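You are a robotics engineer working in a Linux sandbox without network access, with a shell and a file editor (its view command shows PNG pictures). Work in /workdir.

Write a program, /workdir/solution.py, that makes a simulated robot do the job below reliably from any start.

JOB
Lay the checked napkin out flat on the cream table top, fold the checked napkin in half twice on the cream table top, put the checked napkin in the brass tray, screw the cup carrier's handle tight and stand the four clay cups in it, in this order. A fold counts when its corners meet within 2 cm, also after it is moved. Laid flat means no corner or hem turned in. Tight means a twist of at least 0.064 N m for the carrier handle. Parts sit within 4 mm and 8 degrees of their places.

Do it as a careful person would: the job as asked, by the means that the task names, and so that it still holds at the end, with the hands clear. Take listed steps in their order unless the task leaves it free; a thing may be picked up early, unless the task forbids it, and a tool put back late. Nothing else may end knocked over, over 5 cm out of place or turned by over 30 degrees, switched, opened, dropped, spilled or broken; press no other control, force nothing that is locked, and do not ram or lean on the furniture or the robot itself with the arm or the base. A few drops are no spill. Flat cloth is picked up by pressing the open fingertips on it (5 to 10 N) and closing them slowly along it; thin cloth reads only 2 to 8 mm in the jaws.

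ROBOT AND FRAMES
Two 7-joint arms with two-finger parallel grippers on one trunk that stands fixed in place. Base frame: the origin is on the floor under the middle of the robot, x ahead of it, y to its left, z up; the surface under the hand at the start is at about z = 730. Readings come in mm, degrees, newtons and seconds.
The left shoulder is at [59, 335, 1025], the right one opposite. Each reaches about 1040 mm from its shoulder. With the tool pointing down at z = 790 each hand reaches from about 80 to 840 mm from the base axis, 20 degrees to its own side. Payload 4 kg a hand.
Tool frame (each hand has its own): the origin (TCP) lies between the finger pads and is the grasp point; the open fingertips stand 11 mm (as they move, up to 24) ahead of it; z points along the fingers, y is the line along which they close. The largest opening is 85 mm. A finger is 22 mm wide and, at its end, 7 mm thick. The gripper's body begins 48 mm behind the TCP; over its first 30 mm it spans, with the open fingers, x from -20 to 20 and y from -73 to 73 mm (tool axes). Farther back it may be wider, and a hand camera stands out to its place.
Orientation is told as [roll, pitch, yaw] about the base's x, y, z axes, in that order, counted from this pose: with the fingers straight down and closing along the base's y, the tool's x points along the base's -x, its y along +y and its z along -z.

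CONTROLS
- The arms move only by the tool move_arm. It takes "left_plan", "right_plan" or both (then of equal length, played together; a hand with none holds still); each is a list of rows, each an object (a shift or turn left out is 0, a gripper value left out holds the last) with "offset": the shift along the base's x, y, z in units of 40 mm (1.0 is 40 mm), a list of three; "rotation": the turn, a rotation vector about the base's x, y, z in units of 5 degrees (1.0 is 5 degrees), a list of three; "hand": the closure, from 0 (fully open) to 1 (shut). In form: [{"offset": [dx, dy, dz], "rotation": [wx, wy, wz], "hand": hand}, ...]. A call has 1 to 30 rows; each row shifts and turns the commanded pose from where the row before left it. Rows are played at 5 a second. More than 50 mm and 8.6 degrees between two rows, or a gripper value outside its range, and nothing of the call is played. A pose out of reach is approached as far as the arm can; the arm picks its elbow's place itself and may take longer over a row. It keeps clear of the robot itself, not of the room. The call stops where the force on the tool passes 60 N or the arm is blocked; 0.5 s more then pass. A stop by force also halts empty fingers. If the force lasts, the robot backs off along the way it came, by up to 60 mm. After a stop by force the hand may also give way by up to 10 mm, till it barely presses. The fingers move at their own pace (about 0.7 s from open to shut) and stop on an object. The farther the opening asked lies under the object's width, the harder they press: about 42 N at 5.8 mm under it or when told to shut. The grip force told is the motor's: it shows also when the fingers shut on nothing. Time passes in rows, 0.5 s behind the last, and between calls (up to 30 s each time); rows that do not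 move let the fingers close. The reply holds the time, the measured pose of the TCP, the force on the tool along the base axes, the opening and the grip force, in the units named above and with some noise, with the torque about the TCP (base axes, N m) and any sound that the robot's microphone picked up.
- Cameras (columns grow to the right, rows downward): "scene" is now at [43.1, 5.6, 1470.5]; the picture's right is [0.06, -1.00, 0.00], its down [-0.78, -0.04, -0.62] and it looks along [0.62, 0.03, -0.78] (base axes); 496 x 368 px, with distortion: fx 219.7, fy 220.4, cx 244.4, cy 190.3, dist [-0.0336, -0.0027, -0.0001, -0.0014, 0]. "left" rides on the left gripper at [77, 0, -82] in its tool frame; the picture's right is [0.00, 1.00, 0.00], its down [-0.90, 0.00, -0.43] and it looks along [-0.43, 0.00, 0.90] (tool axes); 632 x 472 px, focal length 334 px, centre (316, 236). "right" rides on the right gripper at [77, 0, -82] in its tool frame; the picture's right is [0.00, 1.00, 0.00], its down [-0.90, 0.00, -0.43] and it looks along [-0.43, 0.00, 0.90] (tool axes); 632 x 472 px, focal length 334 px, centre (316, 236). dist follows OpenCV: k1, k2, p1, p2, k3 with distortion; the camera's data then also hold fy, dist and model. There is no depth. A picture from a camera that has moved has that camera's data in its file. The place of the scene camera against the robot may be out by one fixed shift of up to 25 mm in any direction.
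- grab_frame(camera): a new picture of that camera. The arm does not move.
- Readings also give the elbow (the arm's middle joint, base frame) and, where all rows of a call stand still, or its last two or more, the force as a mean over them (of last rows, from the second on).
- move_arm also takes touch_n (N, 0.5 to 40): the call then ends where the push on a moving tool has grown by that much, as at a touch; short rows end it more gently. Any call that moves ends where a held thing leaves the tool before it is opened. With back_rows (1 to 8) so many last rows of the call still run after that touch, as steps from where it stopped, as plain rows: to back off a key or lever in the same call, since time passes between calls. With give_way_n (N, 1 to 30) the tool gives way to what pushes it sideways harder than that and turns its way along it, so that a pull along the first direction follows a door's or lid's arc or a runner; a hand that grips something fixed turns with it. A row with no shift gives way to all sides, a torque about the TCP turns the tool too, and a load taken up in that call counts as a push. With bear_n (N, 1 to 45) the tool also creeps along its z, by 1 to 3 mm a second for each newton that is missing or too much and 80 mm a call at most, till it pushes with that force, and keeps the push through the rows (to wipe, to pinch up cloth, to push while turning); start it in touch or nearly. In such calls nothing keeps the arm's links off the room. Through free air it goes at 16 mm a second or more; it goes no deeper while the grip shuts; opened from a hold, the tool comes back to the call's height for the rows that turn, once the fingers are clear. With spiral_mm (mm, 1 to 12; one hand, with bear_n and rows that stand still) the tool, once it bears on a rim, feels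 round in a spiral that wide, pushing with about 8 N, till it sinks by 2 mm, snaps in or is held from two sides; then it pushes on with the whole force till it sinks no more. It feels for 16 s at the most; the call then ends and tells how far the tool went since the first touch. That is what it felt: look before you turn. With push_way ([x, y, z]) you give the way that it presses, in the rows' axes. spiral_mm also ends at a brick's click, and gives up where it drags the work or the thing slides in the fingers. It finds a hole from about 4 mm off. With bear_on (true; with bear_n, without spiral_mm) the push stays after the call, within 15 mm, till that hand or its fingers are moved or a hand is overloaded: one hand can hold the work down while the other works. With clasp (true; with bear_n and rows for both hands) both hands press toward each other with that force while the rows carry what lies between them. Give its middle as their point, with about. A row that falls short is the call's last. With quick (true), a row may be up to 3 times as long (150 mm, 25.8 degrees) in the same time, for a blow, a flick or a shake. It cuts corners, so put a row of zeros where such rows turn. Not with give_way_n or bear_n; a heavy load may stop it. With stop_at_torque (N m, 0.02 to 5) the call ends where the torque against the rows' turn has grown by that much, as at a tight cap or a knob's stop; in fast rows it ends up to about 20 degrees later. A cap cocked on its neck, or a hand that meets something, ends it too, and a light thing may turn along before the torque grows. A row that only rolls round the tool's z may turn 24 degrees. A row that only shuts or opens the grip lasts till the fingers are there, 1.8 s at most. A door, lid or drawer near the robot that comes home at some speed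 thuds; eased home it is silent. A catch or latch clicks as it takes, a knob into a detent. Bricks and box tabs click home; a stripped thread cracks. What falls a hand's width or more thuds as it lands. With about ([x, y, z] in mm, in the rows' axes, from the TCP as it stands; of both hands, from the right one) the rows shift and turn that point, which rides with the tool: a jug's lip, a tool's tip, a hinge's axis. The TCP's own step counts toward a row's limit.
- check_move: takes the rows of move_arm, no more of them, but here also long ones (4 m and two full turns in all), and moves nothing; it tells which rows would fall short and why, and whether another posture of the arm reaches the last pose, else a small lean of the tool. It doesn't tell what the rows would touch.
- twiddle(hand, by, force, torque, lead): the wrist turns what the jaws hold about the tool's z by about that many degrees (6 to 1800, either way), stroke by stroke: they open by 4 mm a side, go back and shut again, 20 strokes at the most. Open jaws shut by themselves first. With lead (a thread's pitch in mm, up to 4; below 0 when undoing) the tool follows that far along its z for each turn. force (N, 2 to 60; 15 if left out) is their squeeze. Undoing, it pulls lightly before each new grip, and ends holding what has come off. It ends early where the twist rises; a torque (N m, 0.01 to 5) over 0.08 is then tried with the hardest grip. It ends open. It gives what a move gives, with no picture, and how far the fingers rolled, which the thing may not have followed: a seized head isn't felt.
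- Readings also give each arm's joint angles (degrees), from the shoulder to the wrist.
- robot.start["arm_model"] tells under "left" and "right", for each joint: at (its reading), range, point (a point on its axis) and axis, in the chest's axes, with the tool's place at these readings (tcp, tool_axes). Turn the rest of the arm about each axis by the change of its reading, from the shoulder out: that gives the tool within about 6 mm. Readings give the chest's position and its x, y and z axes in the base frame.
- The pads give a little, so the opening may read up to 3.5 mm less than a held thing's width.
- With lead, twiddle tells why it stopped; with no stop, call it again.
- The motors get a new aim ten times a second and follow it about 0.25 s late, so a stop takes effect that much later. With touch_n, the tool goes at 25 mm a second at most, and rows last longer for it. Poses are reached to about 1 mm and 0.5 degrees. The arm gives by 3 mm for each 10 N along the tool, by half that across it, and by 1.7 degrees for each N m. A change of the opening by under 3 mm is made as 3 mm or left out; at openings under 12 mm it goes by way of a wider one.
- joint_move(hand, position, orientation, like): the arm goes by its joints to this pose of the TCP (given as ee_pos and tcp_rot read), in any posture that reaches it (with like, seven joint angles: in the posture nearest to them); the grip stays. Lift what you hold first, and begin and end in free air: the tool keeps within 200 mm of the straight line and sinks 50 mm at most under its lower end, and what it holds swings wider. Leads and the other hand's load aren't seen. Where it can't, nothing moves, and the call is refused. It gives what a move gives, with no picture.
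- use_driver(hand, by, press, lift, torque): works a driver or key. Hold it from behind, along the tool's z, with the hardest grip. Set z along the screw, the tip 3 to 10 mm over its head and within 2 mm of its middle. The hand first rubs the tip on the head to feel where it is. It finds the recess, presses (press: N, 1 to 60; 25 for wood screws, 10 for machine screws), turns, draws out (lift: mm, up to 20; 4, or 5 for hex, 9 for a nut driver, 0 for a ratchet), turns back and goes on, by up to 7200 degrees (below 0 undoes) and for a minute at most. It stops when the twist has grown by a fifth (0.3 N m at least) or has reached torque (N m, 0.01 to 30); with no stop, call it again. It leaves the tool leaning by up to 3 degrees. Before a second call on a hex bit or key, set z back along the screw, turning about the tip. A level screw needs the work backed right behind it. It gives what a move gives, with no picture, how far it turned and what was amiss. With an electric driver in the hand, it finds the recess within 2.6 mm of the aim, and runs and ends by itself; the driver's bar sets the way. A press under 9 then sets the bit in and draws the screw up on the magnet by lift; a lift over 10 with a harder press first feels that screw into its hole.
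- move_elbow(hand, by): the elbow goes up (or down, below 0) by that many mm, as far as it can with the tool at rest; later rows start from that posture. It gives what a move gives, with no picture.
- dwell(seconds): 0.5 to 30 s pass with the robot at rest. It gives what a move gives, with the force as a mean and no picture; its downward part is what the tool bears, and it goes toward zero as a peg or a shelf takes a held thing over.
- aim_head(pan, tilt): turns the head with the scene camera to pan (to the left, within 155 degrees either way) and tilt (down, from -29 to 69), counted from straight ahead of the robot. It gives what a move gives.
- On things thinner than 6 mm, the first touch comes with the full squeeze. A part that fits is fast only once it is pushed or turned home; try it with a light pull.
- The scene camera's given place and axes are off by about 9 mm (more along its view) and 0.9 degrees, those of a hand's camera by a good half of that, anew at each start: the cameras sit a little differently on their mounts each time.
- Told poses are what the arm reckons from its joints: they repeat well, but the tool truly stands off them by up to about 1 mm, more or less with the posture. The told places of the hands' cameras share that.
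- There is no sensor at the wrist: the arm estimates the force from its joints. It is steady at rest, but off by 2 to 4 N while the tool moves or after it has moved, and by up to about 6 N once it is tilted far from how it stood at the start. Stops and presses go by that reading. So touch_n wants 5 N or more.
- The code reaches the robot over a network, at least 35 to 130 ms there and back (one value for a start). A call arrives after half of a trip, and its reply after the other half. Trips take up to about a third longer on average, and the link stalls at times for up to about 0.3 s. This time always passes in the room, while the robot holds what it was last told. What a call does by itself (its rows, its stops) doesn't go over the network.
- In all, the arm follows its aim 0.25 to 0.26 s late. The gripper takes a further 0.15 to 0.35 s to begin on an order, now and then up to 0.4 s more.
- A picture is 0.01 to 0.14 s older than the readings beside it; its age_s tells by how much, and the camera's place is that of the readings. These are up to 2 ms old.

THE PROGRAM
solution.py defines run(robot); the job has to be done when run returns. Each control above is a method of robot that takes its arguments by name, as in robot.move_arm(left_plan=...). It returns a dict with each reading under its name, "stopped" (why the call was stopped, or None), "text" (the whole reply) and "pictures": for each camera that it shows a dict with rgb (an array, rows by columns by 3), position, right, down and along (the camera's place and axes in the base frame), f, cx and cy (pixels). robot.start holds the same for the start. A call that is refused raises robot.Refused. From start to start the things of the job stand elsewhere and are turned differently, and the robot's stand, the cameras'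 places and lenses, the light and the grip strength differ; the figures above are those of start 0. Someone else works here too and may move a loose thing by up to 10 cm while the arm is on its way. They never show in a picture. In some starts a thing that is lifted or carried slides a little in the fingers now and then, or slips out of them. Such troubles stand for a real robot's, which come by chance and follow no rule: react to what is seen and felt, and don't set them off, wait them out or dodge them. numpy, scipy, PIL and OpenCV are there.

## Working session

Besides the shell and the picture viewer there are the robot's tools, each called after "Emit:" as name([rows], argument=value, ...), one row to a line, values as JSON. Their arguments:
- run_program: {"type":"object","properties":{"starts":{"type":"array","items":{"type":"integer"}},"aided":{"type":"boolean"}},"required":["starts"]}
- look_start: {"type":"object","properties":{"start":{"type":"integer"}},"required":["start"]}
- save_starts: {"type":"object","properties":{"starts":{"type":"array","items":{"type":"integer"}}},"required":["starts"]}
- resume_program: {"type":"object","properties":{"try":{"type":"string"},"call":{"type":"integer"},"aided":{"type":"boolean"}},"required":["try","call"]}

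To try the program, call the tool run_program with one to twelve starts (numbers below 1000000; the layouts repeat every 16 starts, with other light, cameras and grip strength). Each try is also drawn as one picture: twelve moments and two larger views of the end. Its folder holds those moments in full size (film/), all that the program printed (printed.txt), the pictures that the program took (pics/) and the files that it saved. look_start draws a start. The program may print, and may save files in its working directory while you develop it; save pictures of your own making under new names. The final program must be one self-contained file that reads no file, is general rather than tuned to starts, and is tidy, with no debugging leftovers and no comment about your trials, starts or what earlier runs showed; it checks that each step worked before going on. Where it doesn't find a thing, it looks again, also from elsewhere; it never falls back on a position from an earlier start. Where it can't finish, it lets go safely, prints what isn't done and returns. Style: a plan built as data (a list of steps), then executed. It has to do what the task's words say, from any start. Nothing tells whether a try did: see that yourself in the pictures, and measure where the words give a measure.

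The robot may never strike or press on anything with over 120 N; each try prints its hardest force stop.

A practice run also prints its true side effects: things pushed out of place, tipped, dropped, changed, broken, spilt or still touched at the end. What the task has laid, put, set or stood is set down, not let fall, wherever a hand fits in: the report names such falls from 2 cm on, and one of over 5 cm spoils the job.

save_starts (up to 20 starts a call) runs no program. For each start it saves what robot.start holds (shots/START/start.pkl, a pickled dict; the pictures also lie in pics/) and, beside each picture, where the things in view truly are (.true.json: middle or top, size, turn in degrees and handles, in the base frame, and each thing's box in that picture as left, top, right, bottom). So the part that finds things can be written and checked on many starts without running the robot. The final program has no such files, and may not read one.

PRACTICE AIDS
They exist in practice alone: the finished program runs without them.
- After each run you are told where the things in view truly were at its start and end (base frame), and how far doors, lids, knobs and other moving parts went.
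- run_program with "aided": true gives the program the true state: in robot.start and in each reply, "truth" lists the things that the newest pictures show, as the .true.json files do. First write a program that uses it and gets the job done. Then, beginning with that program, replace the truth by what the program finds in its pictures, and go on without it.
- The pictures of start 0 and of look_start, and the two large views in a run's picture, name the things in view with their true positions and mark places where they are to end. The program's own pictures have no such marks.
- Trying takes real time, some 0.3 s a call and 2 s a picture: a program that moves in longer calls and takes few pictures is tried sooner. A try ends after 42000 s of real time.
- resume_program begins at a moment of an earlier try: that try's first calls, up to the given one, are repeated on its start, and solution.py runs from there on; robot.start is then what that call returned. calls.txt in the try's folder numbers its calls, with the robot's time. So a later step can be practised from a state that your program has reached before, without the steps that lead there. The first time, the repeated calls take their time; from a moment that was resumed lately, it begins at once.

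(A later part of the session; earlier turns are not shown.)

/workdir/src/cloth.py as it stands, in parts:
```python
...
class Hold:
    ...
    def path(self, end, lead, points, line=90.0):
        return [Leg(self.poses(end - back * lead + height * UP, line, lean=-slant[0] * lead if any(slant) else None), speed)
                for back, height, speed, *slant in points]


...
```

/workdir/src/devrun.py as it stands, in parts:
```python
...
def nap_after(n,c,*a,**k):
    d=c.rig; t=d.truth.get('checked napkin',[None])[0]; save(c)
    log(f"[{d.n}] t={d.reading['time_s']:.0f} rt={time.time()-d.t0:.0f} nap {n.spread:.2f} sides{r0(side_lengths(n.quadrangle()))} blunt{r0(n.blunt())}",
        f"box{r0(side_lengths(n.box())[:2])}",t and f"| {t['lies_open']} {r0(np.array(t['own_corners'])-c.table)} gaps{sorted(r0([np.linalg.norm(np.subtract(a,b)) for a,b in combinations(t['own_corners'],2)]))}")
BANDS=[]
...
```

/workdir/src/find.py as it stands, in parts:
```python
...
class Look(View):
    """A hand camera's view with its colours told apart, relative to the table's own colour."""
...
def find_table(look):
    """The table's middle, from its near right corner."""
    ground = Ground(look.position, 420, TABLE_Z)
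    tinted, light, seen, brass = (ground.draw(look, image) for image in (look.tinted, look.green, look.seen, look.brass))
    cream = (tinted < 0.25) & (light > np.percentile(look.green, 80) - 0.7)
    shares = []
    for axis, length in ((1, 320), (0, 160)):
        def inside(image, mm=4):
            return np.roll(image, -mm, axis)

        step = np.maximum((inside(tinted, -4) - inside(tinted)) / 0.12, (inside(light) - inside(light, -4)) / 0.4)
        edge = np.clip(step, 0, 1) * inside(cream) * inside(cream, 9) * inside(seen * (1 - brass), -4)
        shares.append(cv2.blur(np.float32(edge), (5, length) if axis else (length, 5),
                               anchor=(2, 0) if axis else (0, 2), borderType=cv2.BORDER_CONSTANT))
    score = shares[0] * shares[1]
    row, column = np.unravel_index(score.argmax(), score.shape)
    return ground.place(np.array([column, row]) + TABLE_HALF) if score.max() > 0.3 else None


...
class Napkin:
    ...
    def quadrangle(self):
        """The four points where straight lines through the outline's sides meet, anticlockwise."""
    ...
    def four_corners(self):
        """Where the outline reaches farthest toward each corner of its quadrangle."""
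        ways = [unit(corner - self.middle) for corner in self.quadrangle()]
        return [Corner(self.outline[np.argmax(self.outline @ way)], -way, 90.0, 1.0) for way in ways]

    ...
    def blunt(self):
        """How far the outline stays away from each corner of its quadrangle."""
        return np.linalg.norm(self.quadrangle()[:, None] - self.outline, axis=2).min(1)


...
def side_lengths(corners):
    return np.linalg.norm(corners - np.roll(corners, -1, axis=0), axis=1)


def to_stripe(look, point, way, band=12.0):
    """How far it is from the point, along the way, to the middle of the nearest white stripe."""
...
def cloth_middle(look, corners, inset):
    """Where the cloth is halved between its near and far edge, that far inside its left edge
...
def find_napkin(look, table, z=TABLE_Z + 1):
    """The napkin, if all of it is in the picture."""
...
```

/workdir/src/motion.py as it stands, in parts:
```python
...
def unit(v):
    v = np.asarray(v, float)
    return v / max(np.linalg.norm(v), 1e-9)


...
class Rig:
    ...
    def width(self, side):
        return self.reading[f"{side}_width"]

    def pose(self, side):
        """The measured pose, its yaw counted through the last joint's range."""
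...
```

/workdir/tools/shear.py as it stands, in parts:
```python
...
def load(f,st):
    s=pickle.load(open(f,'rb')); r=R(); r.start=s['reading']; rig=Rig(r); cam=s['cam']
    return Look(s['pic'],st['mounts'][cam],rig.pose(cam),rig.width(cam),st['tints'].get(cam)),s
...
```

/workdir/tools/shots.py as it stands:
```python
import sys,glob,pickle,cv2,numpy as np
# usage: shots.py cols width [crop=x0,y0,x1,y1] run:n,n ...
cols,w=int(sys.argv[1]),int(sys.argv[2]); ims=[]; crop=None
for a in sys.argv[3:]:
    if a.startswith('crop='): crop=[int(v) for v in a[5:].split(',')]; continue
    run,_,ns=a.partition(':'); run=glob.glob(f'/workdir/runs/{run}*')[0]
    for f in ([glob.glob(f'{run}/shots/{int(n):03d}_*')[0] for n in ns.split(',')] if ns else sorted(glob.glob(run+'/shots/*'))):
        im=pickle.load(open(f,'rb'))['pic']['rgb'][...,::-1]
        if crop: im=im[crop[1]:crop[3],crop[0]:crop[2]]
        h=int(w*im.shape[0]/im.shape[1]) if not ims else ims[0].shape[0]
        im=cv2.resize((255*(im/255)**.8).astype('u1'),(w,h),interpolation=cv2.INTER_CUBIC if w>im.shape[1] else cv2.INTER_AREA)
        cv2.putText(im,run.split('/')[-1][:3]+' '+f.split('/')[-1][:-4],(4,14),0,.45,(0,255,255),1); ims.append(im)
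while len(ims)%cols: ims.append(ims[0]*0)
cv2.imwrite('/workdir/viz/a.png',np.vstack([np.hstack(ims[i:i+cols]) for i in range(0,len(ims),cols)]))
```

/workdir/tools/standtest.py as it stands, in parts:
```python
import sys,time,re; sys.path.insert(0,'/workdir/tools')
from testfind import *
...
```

View /workdir/viz/a.png

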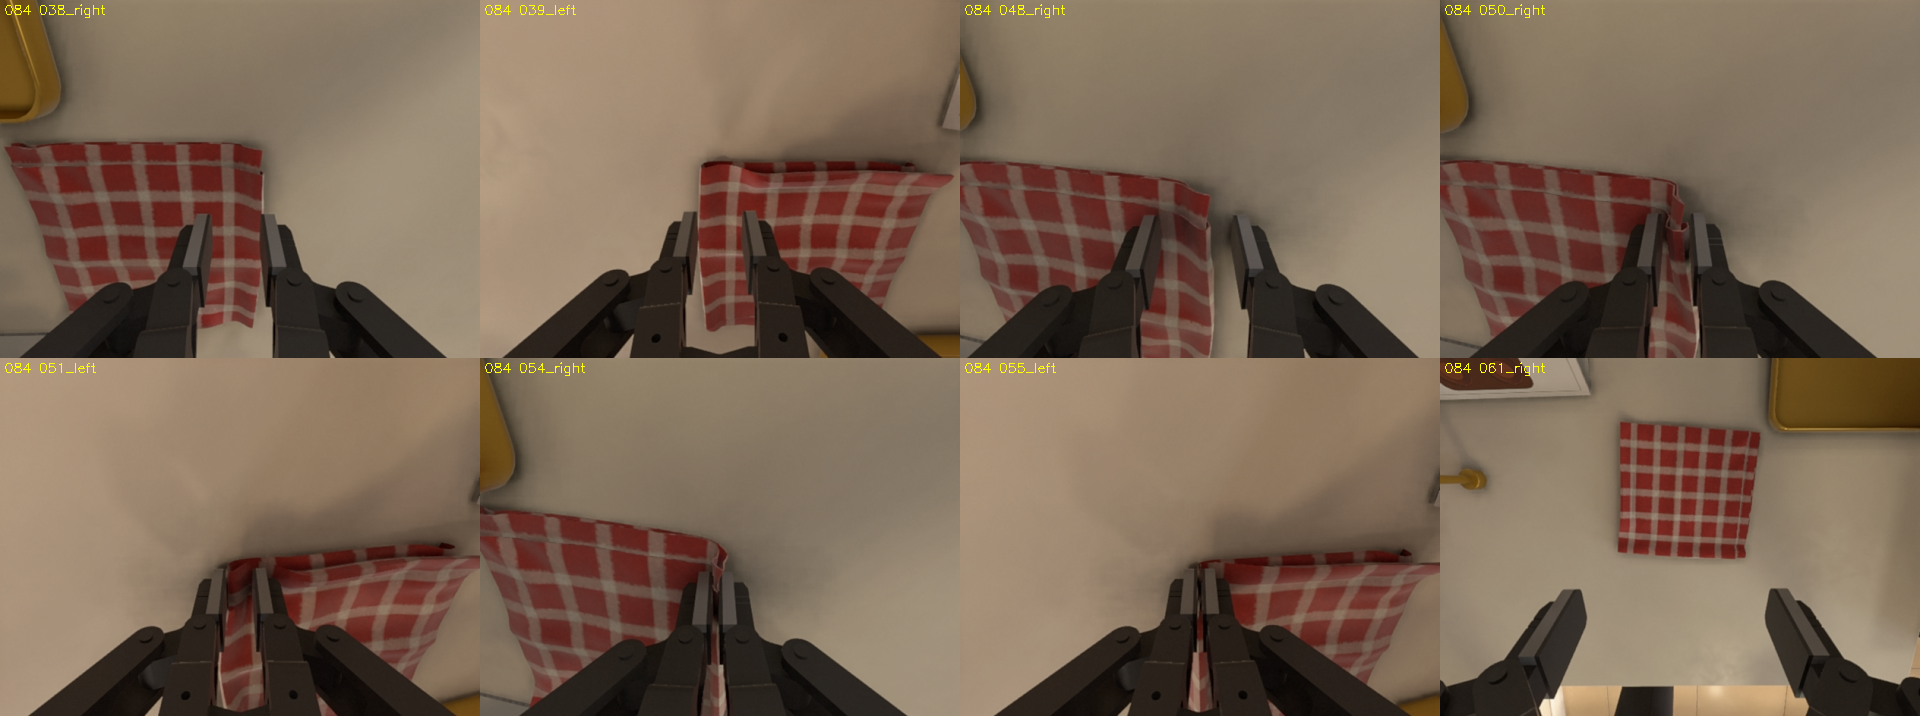

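```bash
cd /workdir; python3 tools/shots.py 4 480 crop=116,30,516,330 085_start413:40,53,66,92 085_start402:59,70,73,123 085_start408:83,94,97,119; python3 - <<'E'
import pickle,glob
for n in (83,87,89,91,93,95,97,101):
    f=glob.glob(f'/workdir/runs/085_start402/shots/{n:03d}_*')
    if f:
        r=pickle.load(open(f[0],'rb'))['reading']
        print(n,*[(r[s+'_ee_pos'],r[s+'_tcp_rot'],r[s+'_width'],r[s+'_wrist_force']) for s in('left','right')])
E
ls runs/085_start402 runs/085_start402/film
```

```text
83 ([613.1, 65.4, 813.0], [12.1, 0.0, -88.4], 36.3, [-0.8, 1.8, -0.4]) ([618.0, -64.4, 813.2], [-11.9, 0.0, 91.7], 35.9, [1.3, -0.1, -1.4])
87 ([499.7, 369.7, 1042.4], [0.1, 0.0, -179.9], 85.0, [-1.6, -0.4, -1.5]) ([514.3, -4.9, 1122.5], [0.1, 13.2, -179.9], 85.0, [0.3, -2.0, -0.2])
89 ([500.7, 369.6, 1044.0], [0.1, 0.0, -179.9], 85.0, [-1.2, -0.4, -2.1]) ([453.2, 44.1, 1152.9], [-0.1, 12.8, 179.8], 85.0, [0.0, 0.2, -1.8])
91 ([499.5, 370.4, 1043.8], [0.1, 0.0, -179.9], 85.0, [-0.9, -0.7, -1.3]) ([553.8, -75.1, 1172.6], [-0.1, 12.7, 179.8], 85.0, [-0.3, 0.4, -2.1])
93 ([499.3, 370.5, 1043.7], [0.1, 0.0, -179.9], 85.0, [-1.0, -0.1, -0.9]) ([412.9, 1.2, 1102.6], [-0.1, 13.2, -179.8], 85.0, [0.7, -0.2, -3.0])
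95 ([500.1, 370.1, 1043.7], [-0.3, 0.1, 179.8], 85.0, [-0.4, 0.3, -1.0]) ([640.7, 2.2, 973.3], [0.0, 13.2, 179.8], 85.0, [2.2, 0.6, -1.4])
97 ([611.8, 64.2, 812.5], [12.0, -0.1, -87.5], 36.3, [-0.7, 1.4, -2.9]) ([617.2, -63.4, 813.0], [-11.8, -0.1, 92.6], 36.3, [2.0, -2.1, -1.5])
101 ([499.8, 370.0, 1043.9], [0.2, -0.1, 179.9], 85.0, [-0.8, -0.2, -2.1]) ([514.2, -6.8, 1122.0], [0.3, 13.0, -179.7], 85.0, [0.5, 0.4, -2.5])
runs/085_start402:
calls.txt
film
film.png
mounts.pkl
pics
printed.txt
shots
solution.py
state.pkl
states

runs/085_start402/film:
00_0s.png
01_25s.png
02_39s.png
03_64s.png
04_81s.png
05_103s.png
06_120s.png
07_147s.png
08_165s.png
09_204s.png
10_230s.png
11_266s.png
```

View /workdir/viz/a.png

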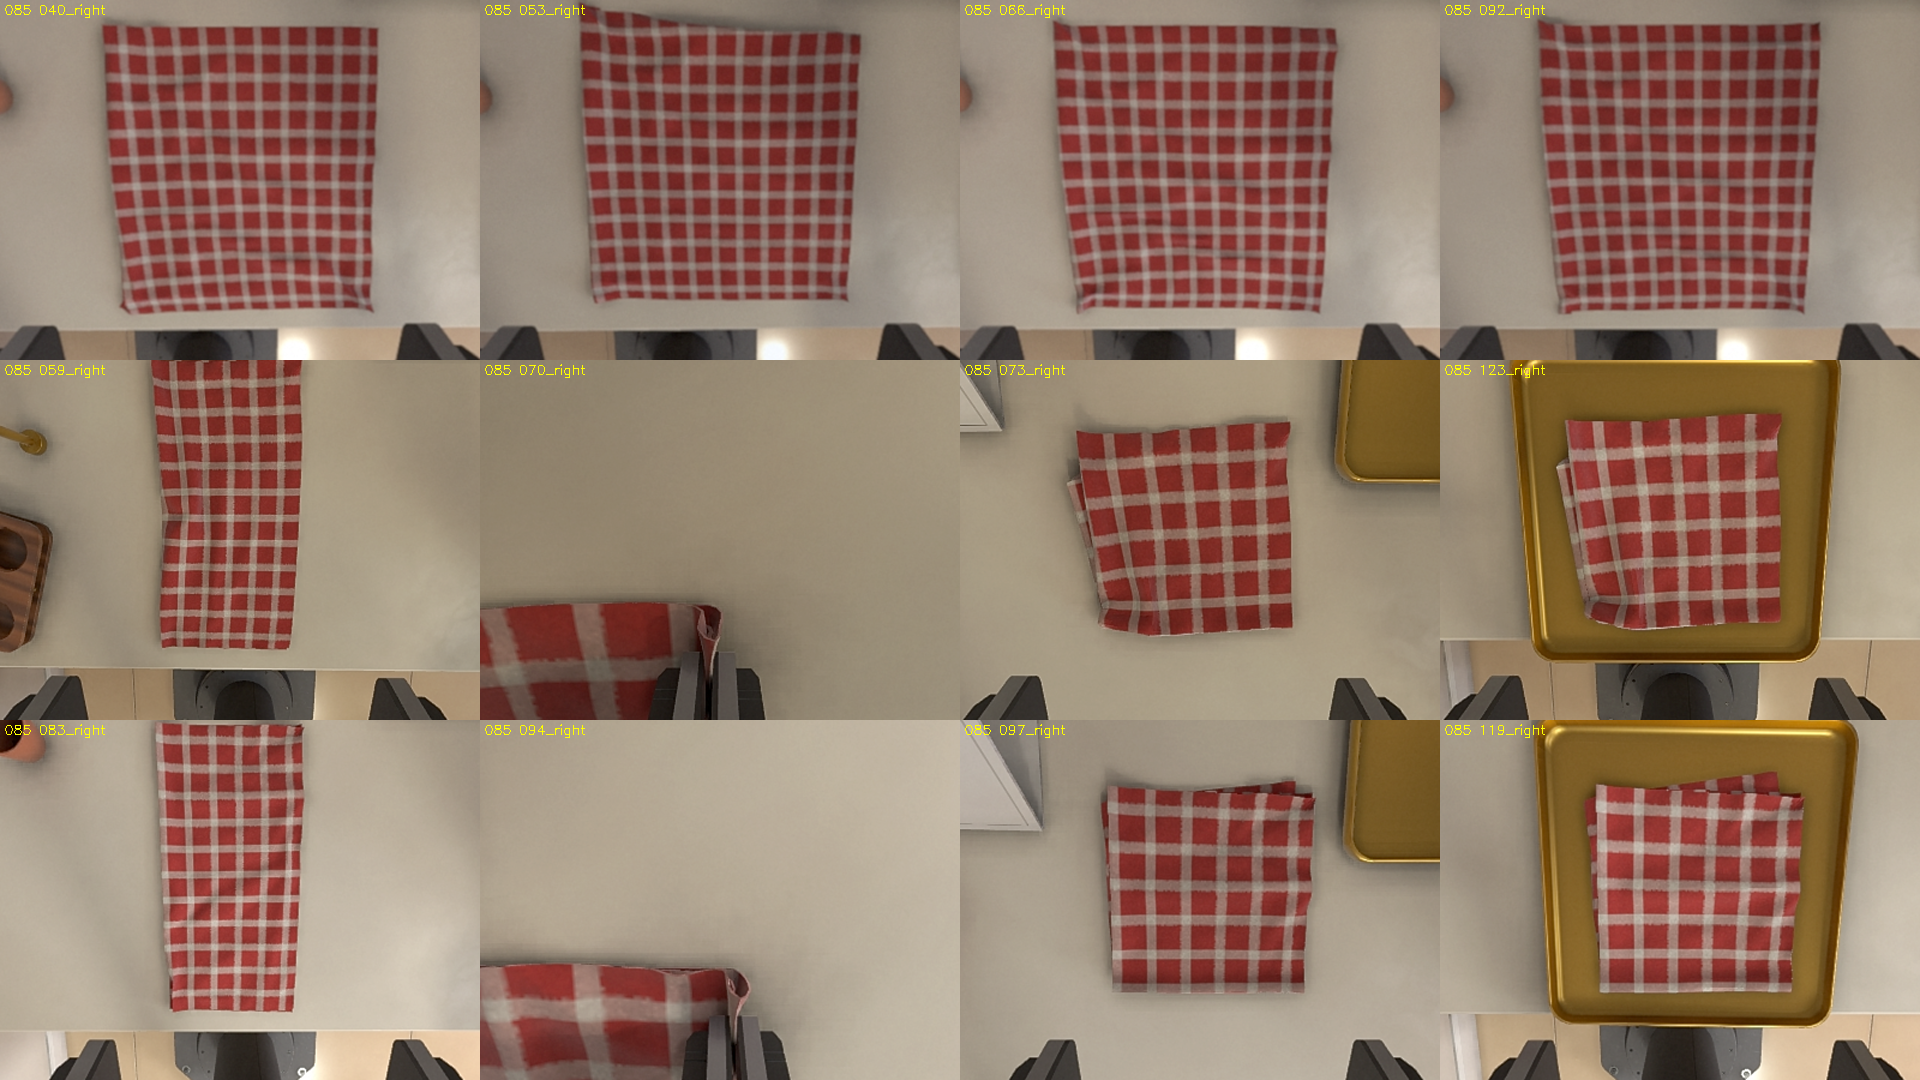

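```bash
cd /workdir
cat > tools/looks.py <<'E'
"""Helpers to rebuild Looks from saved shots."""
import sys,glob,pickle; sys.path.insert(0,'/workdir/src')
from cloth import *
class R(Rig):
    def __init__(s,r): s.reading=r
def shots(run):
    st=sorted(glob.glob(run+'/states/*.pkl'))
    if not st: return
    S=pickle.load(open(st[-1],'rb'))
    for f in sorted(glob.glob(run+'/shots/*.pkl')):
        d=pickle.load(open(f,'rb')); t=[x for x in d['truth'] or [] if x['name']=='checked napkin']
        if t and d['cam']!='scene': yield f,d,t[0],S
def mk(d,S):
    r=R(d['reading']); c=d['cam']; return Look(d['pic'],S['mounts'][c],r.pose(c),r.width(c),S['tints'].get(c))
E
cat > /tmp/a.py <<'E'
import sys; sys.path.insert(0,'/workdir/tools')
from looks import *
np.set_printoptions(precision=0,suppress=True)
for run in sorted(glob.glob('/workdir/runs/0[678]*')):
    last=None
    for f,d,t,S in shots(run):
        k=np.array(t['own_corners']); cam=d['pic']['position'][2]-730
        g=sorted(np.linalg.norm(a-b) for a,b in combinations(k,2))
        if cam<450: continue
        if t['lies_open']>.93: last=(f,d,t,S)
        elif g[1]<40 and g[2]>280 and last:
            f0,d0,t0,_=last; last=None; L=mk(d0,S); n=find_napkin(L,S['table'],732); tips=np.array([c.tip for c in n.four_corners()]); k0=np.array(t0['own_corners'])
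            o=[np.argmin(np.linalg.norm(k0-p,axis=1)) for p in tips]; q=n.quadrangle()
            def span(L,a,b,inw):
                w=unit(b-a); m=(a+b)/2+inw; m=m+to_stripe(L,m,w,9)*w
                return [to_stripe(L,m+s*119.2*w,w,9)*s for s in(-1,1)]
            top=o[1:3]
            out=f"{run[-12:]} tips{side_lengths(tips)} true{side_lengths(k0[o])} far{np.round(span(L,q[1],q[2],[-20,0,0]),1).tolist()}"
            if np.ptp(k[:,0])>200:
                L=mk(d,S); n=find_napkin(L,S['table'],732); q=n.quadrangle(); bot=[i for i in range(4) if i not in top]
                sm=cloth_middle(L,q,-24)[0]; om=((q[0]+q[1])/2*.86+(q[2]+q[3])/2*.14)[0]
                out+=f" | len t/b {np.ptp(k[top,0]):.0f}/{np.ptp(k[bot,0]):.0f} rel.stripe: outl {om-sm:.1f} top {k[top,0].mean()-sm:.1f} bot {k[bot,0].mean()-sm:.1f} sp{np.round(span(L,q[0],q[1],[0,26,0]),1).tolist()}"
            print(out.replace('. ',' '))
E
python3 /tmp/a.py
```

```text
s/062_start1 tips[320 325 326 316.] true[325 331 332 324.] far[-2.7, -0.8] | len t/b 333/332 rel.stripe: outl 1.5 top 0.7 bot 4.2 sp[-0.8, -0.4]
s/066_start1 tips[324 329 328 323.] true[330 335 334 330.] far[-0.4, -0.1] | len t/b 334/335 rel.stripe: outl -1.7 top 0.1 bot -4.4 sp[0.4, 0.0]
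069_start202 tips[325 326 327 328.] true[332 331 334 334.] far[0.1, -0.4] | len t/b 333/336 rel.stripe: outl -4.1 top 0.6 bot -7.9 sp[0.8, 0.6]
069_start217 tips[326 324 324 322.] true[334 329 328 326.] far[-0.8, -1.6] | len t/b 331/333 rel.stripe: outl -1.2 top 1.9 bot -3.1 sp[-0.5, -0.1]
070_start300 tips[325 327 326 326.] true[333 333 332 331.] far[-0.0, -0.9] | len t/b 335/336 rel.stripe: outl -3.9 top -0.8 bot -10.3 sp[1.3, 1.0]
070_start307 tips[322 327 330 326.] true[330 333 336 335.] far[-1.1, 0.1] | len t/b 334/337 rel.stripe: outl -3.1 top 1.3 bot -8.2 sp[0.4, 0.7]
070_start312 tips[329 327 327 328.] true[332 331 333 332.] far[-0.5, -0.4] | len t/b 334/336 rel.stripe: outl -2.9 top 1.9 bot -5.1 sp[-0.1, 0.3]
070_start325 tips[327 328 323 329.] true[335 334 330 336.] far[-0.7, -0.5] | len t/b 334/336 rel.stripe: outl -1.1 top -0.5 bot -5.5 sp[-1.1, -0.1]
s/084_start1 tips[325 328 328 324.] true[331 335 334 331.] far[-0.5, 0.1] | len t/b 336/336 rel.stripe: outl 0.0 top 0.4 bot -1.6 sp[0.4, 0.4]
085_start402 tips[324 329 327 324.] true[331 335 331 329.] far[-0.7, -0.2] | len t/b 335/337 rel.stripe: outl -0.3 top 1.6 bot 0.6 sp[-0.7, -0.6]
085_start406 tips[325 327 321 327.] true[334 335 329 332.] far[-0.3, -0.1] | len t/b 335/335 rel.stripe: outl 0.2 top 0.7 bot -0.3 sp[0.3, -0.1]
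085_start408 tips[327 321 324 328.] true[334 328 328 335.] far[-0.4, -3.8] | len t/b 330/338 rel.stripe: outl -1.9 top -2.5 bot -3.5 sp[0.2, -2.7]
```

```bash
cd /workdir; cat > /tmp/a.py <<'E'
import sys; sys.path.insert(0,'/workdir/tools')
from looks import *
rows=[]; ims=[]
for run in sorted(glob.glob('/workdir/runs/0[3-8]*')):
    seen=set()
    for f,d,t,S in shots(run):
        k=np.array(t['own_corners']); cam=d['pic']['position'][2]-730
        g=max(np.linalg.norm(a-b) for a,b in combinations(k,2))
        if not 300<cam<420 or g>60 or d['reading']['right_width']<80: continue
        key=tuple(np.round(k.ravel()/3))
        if key in seen: continue
        seen.add(key); L=mk(d,S); z=k[:,2].min()+3; n=find_napkin(L,S['table'],z)
        if not n or not n.whole: continue
        q=n.quadrangle(); i=np.argmin(np.linalg.norm(q-k.mean(0),axis=1)); b=n.box(); j=np.argmin(np.linalg.norm(b-k.mean(0),axis=1))
        e1,e2=unit(b[j]-b[j-1]),unit(b[j]-b[(j+1)%4]); o=n.outline[np.linalg.norm(n.outline-b[j],axis=1)<60]
        m=(o@e1).max()+(o@e2).max()-(o@(e1+e2)).max()
        kk=np.c_[k@e1,k@e2]; tt=(kk[:,0]-kk[:,1])/2; inv=kk.sum(1)
        rows.append((g,f"{f[14:].replace('/shots','').replace('_right.pkl','').replace('start','')} gap {g:.0f} t {np.ptp(tt):.0f} inv {np.ptp(inv):.0f} blunt {n.blunt()[i]:.0f} notch {m:.0f} box {side_lengths(b)[:2].round().astype(int).tolist()}"))
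for r in sorted(rows): print(r[1])
E
python3 /tmp/a.py
```

```text
056_1/023 gap 12 t 5 inv 11 blunt 1 notch 4 box [170, 170]
056_1/040 gap 14 t 3 inv 14 blunt 1 notch 2 box [166, 166]
085_406/118 gap 14 t 8 inv 11 blunt 1 notch 3 box [167, 168]
030_5/017 gap 15 t 9 inv 10 blunt 1 notch 6 box [171, 174]
085_406/096 gap 17 t 11 inv 13 blunt 2 notch 4 box [169, 168]
067_1/012 gap 17 t 7 inv 20 blunt 0 notch 2 box [171, 173]
084_1/041 gap 17 t 6 inv 22 blunt 1 notch 3 box [170, 173]
084_1/061 gap 18 t 10 inv 22 blunt 3 notch 6 box [169, 174]
082_1/039 gap 18 t 12 inv 13 blunt 6 notch 10 box [174, 171]
070_307/080 gap 18 t 12 inv 8 blunt 7 notch 12 box [175, 171]
069_202/108 gap 19 t 13 inv 8 blunt 14 notch 14 box [170, 177]
070_300/073 gap 19 t 13 inv 17 blunt 2 notch 5 box [173, 167]
081_1/052 gap 20 t 7 inv 27 blunt 1 notch 2 box [169, 169]
085_408/097 gap 21 t 15 inv 15 blunt 10 notch 14 box [175, 171]
069_217/096 gap 21 t 11 inv 22 blunt 1 notch 4 box [169, 175]
058_1/023 gap 21 t 11 inv 20 blunt 3 notch 5 box [166, 171]
065_1/012 gap 21 t 12 inv 19 blunt 3 notch 9 box [170, 178]
052_16/013 gap 22 t 15 inv 12 blunt 5 notch 10 box [174, 169]
069_202/091 gap 22 t 15 inv 17 blunt 14 notch 13 box [176, 176]
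055_16/018 gap 22 t 13 inv 16 blunt 5 notch 8 box [168, 178]
069_217/079 gap 23 t 13 inv 23 blunt 1 notch 5 box [170, 175]
057_130/177 gap 23 t 14 inv 15 blunt 6 notch 8 box [168, 178]
051_16/017 gap 23 t 16 inv 13 blunt 4 notch 10 box [173, 170]
053_16/018 gap 24 t 15 inv 14 blunt 6 notch 11 box [175, 170]
057_130/194 gap 25 t 16 inv 16 blunt 10 notch 12 box [170, 178]
070_325/081 gap 25 t 16 inv 15 blunt 6 notch 10 box [173, 170]
083_1/039 gap 25 t 15 inv 34 blunt 1 notch 6 box [173, 172]
081_1/036 gap 26 t 18 inv 28 blunt 4 notch 11 box [171, 175]
043_16/031 gap 27 t 19 inv 4 blunt 11 notch 17 box [177, 169]
078_1/036 gap 27 t 18 inv 16 blunt 6 notch 10 box [174, 171]
070_312/100 gap 28 t 18 inv 16 blunt 8 notch 13 box [172, 179]
068_1/012 gap 28 t 19 inv 21 blunt 10 notch 13 box [171, 179]
083_1/052 gap 29 t 11 inv 36 blunt 14 notch 10 box [179, 161]
054_16/016 gap 29 t 19 inv 11 blunt 24 notch 18 box [174, 173]
083_1/065 gap 30 t 12 inv 35 blunt 12 notch 8 box [175, 160]
048_16/012 gap 30 t 21 inv 11 blunt 20 notch 22 box [176, 185]
085_408/119 gap 31 t 22 inv 13 blunt 17 notch 20 box [179, 174]
082_1/055 gap 32 t 22 inv 12 blunt 16 notch 20 box [173, 178]
048_16/029 gap 33 t 23 inv 10 blunt 16 notch 19 box [172, 186]
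070_312/117 gap 36 t 24 inv 13 blunt 16 notch 21 box [174, 182]
070_300/090 gap 38 t 27 inv 17 blunt 10 notch 12 box [172, 182]
045_16/022 gap 39 t 26 inv 23 blunt 9 notch 18 box [171, 172]
085_402/073 gap 41 t 21 inv 51 blunt 1 notch 3 box [169, 178]
085_402/123 gap 44 t 23 inv 55 blunt 1 notch 4 box [169, 177]
```

```bash
cd /workdir && wc -l src/*.py && cat src/cloth.py
```

```text
   289 src/carrier.py
   156 src/cell.py
   358 src/cloth.py
    76 src/dev.py
    39 src/dev2.py
    33 src/devcar.py
    58 src/devjob.py
    47 src/devrun.py
    17 src/exp.py
    15 src/exp2.py
     8 src/exp3.py
    55 src/exp4.py
    17 src/exp5.py
    34 src/exp6.py
    15 src/exp7.py
    17 src/exp8.py
   452 src/find.py
    81 src/job.py
   251 src/motion.py
   113 src/sight.py
  2131 total
from cell import *

# --- The napkin ---
CORNER_OPENING, HEM_SPAN, BUNDLE_SPAN, TAUT_DIAGONAL = 30.0, 295.0, 330.0, 462.0
FOLD_OPENING = 38.0
PRESS_CREEP = 1.7       # a hand that presses on the table gives way outward
PINCH_FORCE, SMOOTH_FORCE, FIRM_GRIP = 7.0, 4.0, 24.0
LEAST_CLOTH, STIFF_RIDGE, MOST_CLOTH = 0.5, 5.0, 16.0
AWAY, TOWARD = 1, -1
# Ways to lay a hem: where it ends (x from the table's middle), and the path as (mm before the end, height, speed).
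HEM_LAYS = {AWAY: (35, [(380, 350, 240), (380, 170, 200), (120, 60, 200), (0, 5, 140)]),
            TOWARD: (-277, [(430, 350, 240), (430, 325, 100), (260, 250, 200), (60, 60, 200), (0, 4, 120)])}
DRAPE = [(235, 195, 240), (235, 165, 100), (124, 119, 200), (45, 30, 200), (0, 7, 110)]
SLANTED_DRAPE = [(235, 195, 240, 45), (235, 165, 100, 45), (190, 125, 150, 45), (135, 95, 200, 40), (45, 30, 200, 15), (0, 7, 110, 0)]
TRAY_DRAPE = [(195, 200, 240), (195, 185, 100), (185, 160, 100), (105, 118, 180), (42, 32, 180), (0, 7, 110)]
SCOOP_OPENING, SCOOP_BITE, SCOOP_LEAN = 36.0, 26.0, 12.0
FIRST_FOLD, SECOND_FOLD = ((0, 0), (9, 9)), ((0, 0), (9, 24))


@dataclass(frozen=True)
class Hold:
    """Two hands on one cloth: how far apart they are, and their yaws counted from the line right to left."""
    span: float
    yaws: tuple

    def poses(self, middle, line=90.0, width=None, lean=None):
        """With a lean, the hands lean only that way and no farther than they can."""
        return {side: reachable(side, Pose(middle + sign * self.span / 2 * heading(line), line + yaw,
                                           np.zeros(3) if lean is None else lean, width), None if lean is None else unit(lean))
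                for side, sign, yaw in zip((LEFT, RIGHT), (1, -1), self.yaws)}

    def path(self, end, lead, points, line=90.0):
        return [Leg(self.poses(end - back * lead + height * UP, line, lean=-slant[0] * lead if any(slant) else None), speed)
                for back, height, speed, *slant in points]


def both(rows):
    return {"left_plan": rows, "right_plan": rows}


def lane(cell):
    """The y of the napkin's middle at which it keeps clear of what stands on the left."""
    limits = [cell.table[1] - 115, cell.handle[1] - 255, cell.carrier[0][1] - 310] + [cup[1] - 230 for cup in cell.cups]
    return max(min(limits), cell.table[1] - 220)


def see_napkin(cell, near=None, height=490):
    """Finds the napkin, at first looking from that high over the point or over the napkin's lane."""
    def whole(look):
        napkin = find_napkin(look, cell.table, near[2] + 2)
        return napkin if napkin and napkin.whole else None

    near = at_height([cell.table[0] - 100, lane(cell)], TABLE_Z) if near is None else near
    cell.napkin = cell.search("the napkin", whole, RIGHT, near, height, {LEFT: cell.resting(LEFT)})
    cell.note_standing(cell.last_look)
    return cell.napkin


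def over(poses, height):
    return {side: pose.but(tip=at_height(pose.tip, TABLE_Z + height)) for side, pose in poses.items()}


def hover(cell, poses, aim=None):
    """Brings these hands over the napkin and checks that it still lies where it was seen last. If there is
    an aim, each hand looks from close by, and aim(side, look) tells where its fingertips are to go."""
    before = cell.last_look
    cell.travel({side: reachable(side, pose) for side, pose in over(poses, 60).items()})
    for side in (RIGHT, LEFT) if aim else (RIGHT,):
        if has_moved("red", before, cell.look(side), over(poses, 1)[side].tip):
            raise Trouble("the napkin has been moved")
        if aim:
            tip = aim(side, cell.last_look)
            poses = {**poses, side: poses[side].but(tip=tip - PRESS_CREEP * heading(azimuth(tip - SHOULDER[side])))}
    return poses


def press_on(cell, poses, force, height=3.0, aim=None):
    """Presses these hands' fingertips on the napkin."""
    poses = hover(cell, poses, aim)
    cell.rig.reach(Leg(over(poses, 20), speed=140), Leg(over(poses, height), speed=140))
    cell.rig.call("move_arm", bear_n=force, **both([{}] * 4))
    return poses


def pinch(cell, poses, height=3.0, aim=None):
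    poses = press_on(cell, poses, PINCH_FORCE, height, aim)
    shut(cell.rig)
    return poses


def shut(rig):
    """Shuts both hands on the cloth. Jaws that stopped before it gave way hold it weakly, so they ease off and shut again."""
    rig.call("move_arm", **both([{"hand": 1.0}]))
    for _ in range(2):
        weak = [side for side in (LEFT, RIGHT) if has_cloth(rig, side) and rig.reading[f"{side}_grasp_force"] < FIRM_GRIP]
        if weak:
            rig.call("move_arm", **{f"{side}_plan": [{"hand": closure(rig.width(side) + 3.5)}, {"hand": 1.0}] for side in weak})
    if not holds(rig):
        raise Trouble("the napkin is not in both hands")


def has_cloth(rig, side):
    return LEAST_CLOTH < rig.width(side) < MOST_CLOTH


def holds(rig):
    return has_cloth(rig, LEFT) and has_cloth(rig, RIGHT)


def corner_grips(cell, side, corner, turn, opening=CORNER_OPENING):
    """The poses to pinch the corner if the hand is to turn by that much afterwards, each after its worth."""
    grips = []
    for flip, slant, lean in product((0, 180), (0, 25, -25), (0, 12, -12, 24, -24)):
        yaw = azimuth(corner.inward) + flip + slant
        with suppress(Trouble):
            pose = Pose(corner.tip + (opening / 2 + 2) * corner.inward, yaw, lean * heading(yaw), opening)
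            pose = reachable(side, pose, heading(yaw))
            pose = pose.shifted(np.clip(0.7 * (pose.lean @ corner.inward), 0, 9) * corner.inward)
            roll = (yaw - arm_azimuth(side, pose)) % 360
            room = min(cell.clearance(pose, opening), 12)
            if room > 2 and 15 < roll < 345 and 30 < roll + turn < 330:
                grips.append(((room - 12) / 6 - abs(slant) / 100 - abs(lean) / 100 - abs(roll + turn - 180) / 600, pose))
    return grips


def choose_corners(cell, napkin, last_lead, shunned, opening):
    """The poses to pinch the two corners that look most like the ends of a hem, and the way to lay that hem."""
    choices = []
    for left, right in permutations(napkin.corners(), 2):
        turn = wrap(90 - azimuth(left.tip - right.tip))
        outward = (left.tip + right.tip) / 2 - napkin.middle
        lead = AWAY if outward @ np.cross(left.tip - right.tip, UP) > 0 else TOWARD
        worth = pair_score(left, right) + (0.7 * (lead != last_lead) if napkin.spread < 0.85
                                           else 0.5 * (lead == AWAY) + 2 * (abs(turn) < 45))
        worth -= 0.7 * sum(apart(corner.tip, spot) < 40 for corner in (left, right) for spot in shunned) ** 2
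        if apart(left.tip, right.tip) > 170 and abs(turn) < 100:
            choices.append((worth, left, right, lead, turn))
    best, chosen = -np.inf, None
    for worth, left, right, lead, turn in sorted(choices, key=lambda choice: -choice[0]):
        if worth < best:
            break
        for first, second in product(corner_grips(cell, LEFT, left, turn, opening),
                                     corner_grips(cell, RIGHT, right, turn, opening)):
            poses = {LEFT: first[1], RIGHT: second[1]}
            if worth + first[0] + second[0] > best and hands_apart(poses) > 30:
                best, chosen = worth + first[0] + second[0], (poses, lead)
    if not chosen:
        raise Trouble("no two corners of the napkin can be taken")
    return chosen


def lay_hem(cell, poses, lead):
    """Lifts the pinched corners, draws the cloth taut between them and lays it down behind them."""
    rig = cell.rig
    between = poses[LEFT].tip - poses[RIGHT].tip
    hold = Hold(np.linalg.norm(between) - 15, tuple(poses[side].yaw - azimuth(between) for side in (LEFT, RIGHT)))
    x, points = HEM_LAYS[lead]
    end = at_height([cell.table[0] + x, lane(cell)], TABLE_Z)
    lifted = at_height([cell.table[0] - 170, lane(cell)], TABLE_Z + 340)
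    middle = poses[RIGHT].tip + between / 2
    rig.reach(Leg(hold.poses(middle + [-20, -25, 150], azimuth(between)), speed=200), Leg(hold.poses(lifted)))
    if hold.span < HEM_SPAN - 15:
        wide = replace(hold, span=BUNDLE_SPAN if cell.napkin.spread < 0.3 else HEM_SPAN)
        taut = rig.move(Leg(wide.poses(lifted), speed=18), touch_n=5)
        hold = replace(hold, span=apart(rig.pose(LEFT).tip, rig.pose(RIGHT).tip) - 8) if taut else wide
    elif hold.span < HEM_SPAN + 15:
        hold = replace(hold, span=HEM_SPAN)
    if not holds(rig):
        raise Trouble("the napkin has slipped out of a hand")
    rig.reach(*hold.path(end, lead * heading(0), points))
    spread_corners(rig, 7)


def spread_corners(rig, by):
    """Opens the jaws while they press on the hem's ends and move apart, which flattens what they had gathered."""
    outward = unit(rig.pose(LEFT).tip - rig.pose(RIGHT).tip) * [1, 1, 0]
    rig.call("move_arm", bear_n=SMOOTH_FORCE, **{
        f"{side}_plan": [{}, {}, {"offset": (sign * by * outward / 40).tolist(), "hand": closure(CORNER_OPENING)}, {}, {}]
        for side, sign in ((LEFT, 1), (RIGHT, -1))})
    rig.reach(Leg({side: rig.pose(side).shifted(50 * UP) for side in (LEFT, RIGHT)}))


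def is_open(napkin):
    """Whether no more than wrinkles are left."""
    return napkin.spread > 0.9 and side_lengths(napkin.quadrangle()).min() > NAPKIN_SIDE - 26 and napkin.blunt().max() < 11


def is_flat(napkin):
    return (napkin.spread > 0.935 and side_lengths(napkin.quadrangle()).min() > NAPKIN_SIDE - 19
            and napkin.blunt().max() < 9)


def smooth(cell):
    """Strokes the corners of the napkin's shorter diagonal outward, till it is flat and square."""
    rig = cell.rig
    for _ in range(4):
        corners = cell.napkin.four_corners()
        diagonals = [apart(corners[index].tip, corners[index + 2].tip) for index in (0, 1)]
        ends = dict(zip((RIGHT, LEFT), corners[np.argmin(diagonals)::2]))
        grips = {side: corner_grips(cell, side, corner, 0) for side, corner in ends.items()}
        if not is_open(cell.napkin) or not all(grips.values()) or (is_flat(cell.napkin) and np.ptp(diagonals) < 4):
            return
        press_on(cell, {side: max(grips[side], key=lambda grip: grip[0])[1].shifted(12 * ends[side].inward)
                        for side in ends}, SMOOTH_FORCE)
        stroke = 3 + 0.42 * (max(*diagonals, TAUT_DIAGONAL) - min(diagonals))
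        rig.call("move_arm", bear_n=SMOOTH_FORCE, **{
            f"{side}_plan": [{"offset": (-stroke * corner.inward / 40).tolist()}, {}] for side, corner in ends.items()})
        rig.reach(Leg({side: rig.pose(side).shifted(50 * UP) for side in ends}))
        see_napkin(cell)


def put_down(cell, side):
    """Lets go with the other hand, and lays out what hangs from this one."""
    rig, other = cell.rig, RIGHT if side == LEFT else LEFT
    if rig.pose(side).tip[2] > TABLE_Z + 40:
        spot = at_height([cell.table[0], lane(cell) + (100 if side == LEFT else -60)], TABLE_Z + 10)
        rig.move(Leg({other: rig.pose(other).but(width=30)}, rows=4))
        rig.move(Leg({other: cell.resting(other), side: reachable(side, Pose(spot + [-250, 0, 250], 180))}),
                 Leg({side: reachable(side, Pose(spot, 180))}, speed=180))


def drop_hold(cell):
    """Lets go of the napkin, low over the table."""
    for side in (LEFT, RIGHT):
        if has_cloth(cell.rig, side):
            put_down(cell, side)
    cell.rig.move(Leg({side: cell.rig.pose(side).but(width=32) for side in (LEFT, RIGHT)}, rows=4))


def lay_flat(cell, lays=8):
    """Lays one hem after the other and smooths the napkin till it is flat. Spots where laying did not
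    help are shunned, and after a miss the jaws take in more cloth."""
    lead, shunned, opening = TOWARD, [], CORNER_OPENING
    see_napkin(cell)
    smooth(cell)
    for _ in range(lays):
        before = cell.napkin
        if is_flat(before):
            return
        poses, way = choose_corners(cell, before, lead, shunned, opening)
        try:
            pinch(cell, poses)
            lay_hem(cell, poses, way)
            lead, shunned, opening = way, [cell.rig.pose(side).tip for side in poses], CORNER_OPENING
        except Trouble as trouble:
            print(f"Taking the napkin again: {trouble}.")
            shunned += [pose.tip for side, pose in poses.items() if not has_cloth(cell.rig, side)]
            opening = CORNER_OPENING + 8
            drop_hold(cell)
        shunned = shunned if see_napkin(cell).spread < before.spread + 0.1 else []
        smooth(cell)
    if not is_flat(cell.napkin):
        raise Trouble("the napkin does not lie flat")


def drape(cell, yaws, end, lead, line, points):
    """Lifts the held line of the cloth till both sides hang, and stands it at the end with them trailing."""
    rig = cell.rig
    left, right = rig.pose(LEFT).tip, rig.pose(RIGHT).tip
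    hold = Hold(apart(left, right) - 1, yaws)
    rig.reach(Leg(hold.poses(at_height((left + right) / 2, TABLE_Z + 190), azimuth(left - right)), speed=200))
    if not holds(rig):
        raise Trouble("the napkin has slipped out of a hand")
    rig.reach(*hold.path(end, lead, points, line))
    return hold


def let_stand(cell, hold, end, lead, line, nudge=0):
    cell.rig.reach(Leg(hold.poses(end + 7 * UP, line, 24), rows=2), Leg(hold.poses(end + 7 * UP, line), rows=2),
                   *hold.path(end, lead, [(-nudge, 8, 50), (-nudge, 55, 240)], line))


def pinch_middle(cell, yaws, allowances, insets):
    """Pinches the line that halves the cloth between its near and far edge: left and right by the allowances
    beyond it, and by the insets inside the edges."""
    def aim(side, look):
        index, outward = (0, across) if side == LEFT else (1, -across)
        edge, along = find_edge(look, ends[index], outward)
        stripe = edge - beyond * ahead
        middle = to_stripe(look, stripe - 15 * outward, ahead, 9)
        if cell.folds and side == RIGHT:
            middle = (to_stripe(look, stripe - 28 * outward, ahead, 9) + to_stripe(look, stripe - 5 * outward, along, 3)) / 2
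        return edge + (middle + allowances[index]) * ahead - insets[index] * outward

    corners = cell.napkin.quadrangle()
    beyond = wider_margin(cell.last_look, corners) * STRIPE_OFF_MIDDLE
    ends = [cloth_middle(cell.last_look, corners, inset) for inset in (17, -17)]
    across = unit(ends[0] - ends[1])
    ahead = np.cross(across, UP)
    hold = Hold(apart(*ends) + 2 * 17 - sum(insets), yaws)
    pinch(cell, hold.poses((ends[0] + ends[1] + (insets[1] - insets[0]) * across) / 2, azimuth(across), FOLD_OPENING), aim=aim)


def is_folded(napkin, folds):
    """Whether the outline is that of the napkin after so many folds."""
    sides = side_lengths(napkin.box())[:2] - np.array([2 / folds, 1]) * NAPKIN_SIDE / 2
    return np.abs(sides).max() < 20 and napkin.spread > 0.85 / 2 ** folds


def check_fold(cell, folds, near, height):
    if not is_folded(see_napkin(cell, near, height), folds):
        raise Trouble("its edges do not meet")
    cell.folds = folds


def fold_first(cell):
    """Lifts the middle line, turns it to point ahead and lays the doubled napkin toward the left,
    with a narrow margin of the lower layer left bare."""
    pinch_middle(cell, (180, 180), *FIRST_FOLD)
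    end = at_height([cell.table[0] - 123, lane(cell) + 105], TABLE_Z)
    let_stand(cell, drape(cell, (180, 180), end, heading(90), 0, DRAPE), end, heading(90), 0, 18)
    check_fold(cell, 1, end - [0, 83, 0], 490)


def fold_second(cell):
    """Lifts the strip's middle, by the crease and by both layers' hems, and lays it down toward the robot."""
    pinch_middle(cell, (180, 0), *SECOND_FOLD)
    end = at_height([max(cell.table[0] - 40, 595), cell.table[1] - 112], TABLE_Z)
    let_stand(cell, drape(cell, (180, 0), end, heading(180), 90, SLANTED_DRAPE), end, heading(180), 90)
    check_fold(cell, 2, end + [83, 0, 0], 340)


def fetch_tray(cell):
    """Draws the tray round to the near side of the folded napkin, where both hands reach over it."""
    place = at_height(cell.napkin.middle - [255, 0, 0], TABLE_Z)
    place[0] = max(place[0], cell.table[0] - 200)
    slide_tray(cell, cell.tray[0], lambda tray: [(at_height([place[0], tray[0][1]], TABLE_Z), 0.0), (place, 0.0)])


def scoop(cell):
    """Pinches the folded napkin's crease. The finger on top stands still, so that no layer slides over another."""
    right, _, _, left = see_napkin(cell, cell.napkin.middle, 340).quadrangle()
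    line = azimuth(left - right)
    inward = heading(line - 90)
    middle = (left + right) / 2 + 8 * heading(line) + (SCOOP_BITE - SCOOP_OPENING / 2) * inward
    press_on(cell, Hold(apart(left, right) - 34, (180, 0)).poses(middle, line, SCOOP_OPENING, SCOOP_LEAN * inward), PINCH_FORCE, 8)
    widths, step = np.linspace(SCOOP_OPENING, 14, 7, retstep=True)
    rows = [{"offset": (-step / 2 * inward / 40).tolist(), "hand": closure(width)} for width in widths[1:]]
    cell.rig.call("move_arm", bear_n=PINCH_FORCE, **both(rows + [{}]))
    shut(cell.rig)


def put_in_tray(cell):
    """Carries the folded napkin by its crease."""
    scoop(cell)
    middle, yaw = cell.tray
    end, lead = middle - 72 * heading(yaw) + TRAY_FLOOR * UP, heading(yaw + 180)
    let_stand(cell, drape(cell, (180, 0), end, lead, yaw + 90, TRAY_DRAPE), end, lead, yaw + 90)
    check_fold(cell, 2, middle + TRAY_FLOOR * UP, 340)
    cell.folded_away = True


def napkin_needs(cell):
    """The action that the napkin calls for as it lies now."""
    if cell.folds and is_folded(see_napkin(cell), cell.folds):
        return fold_second if cell.folds == 1 else fetch_tray
    cell.folds = 0
    return park_tray
```

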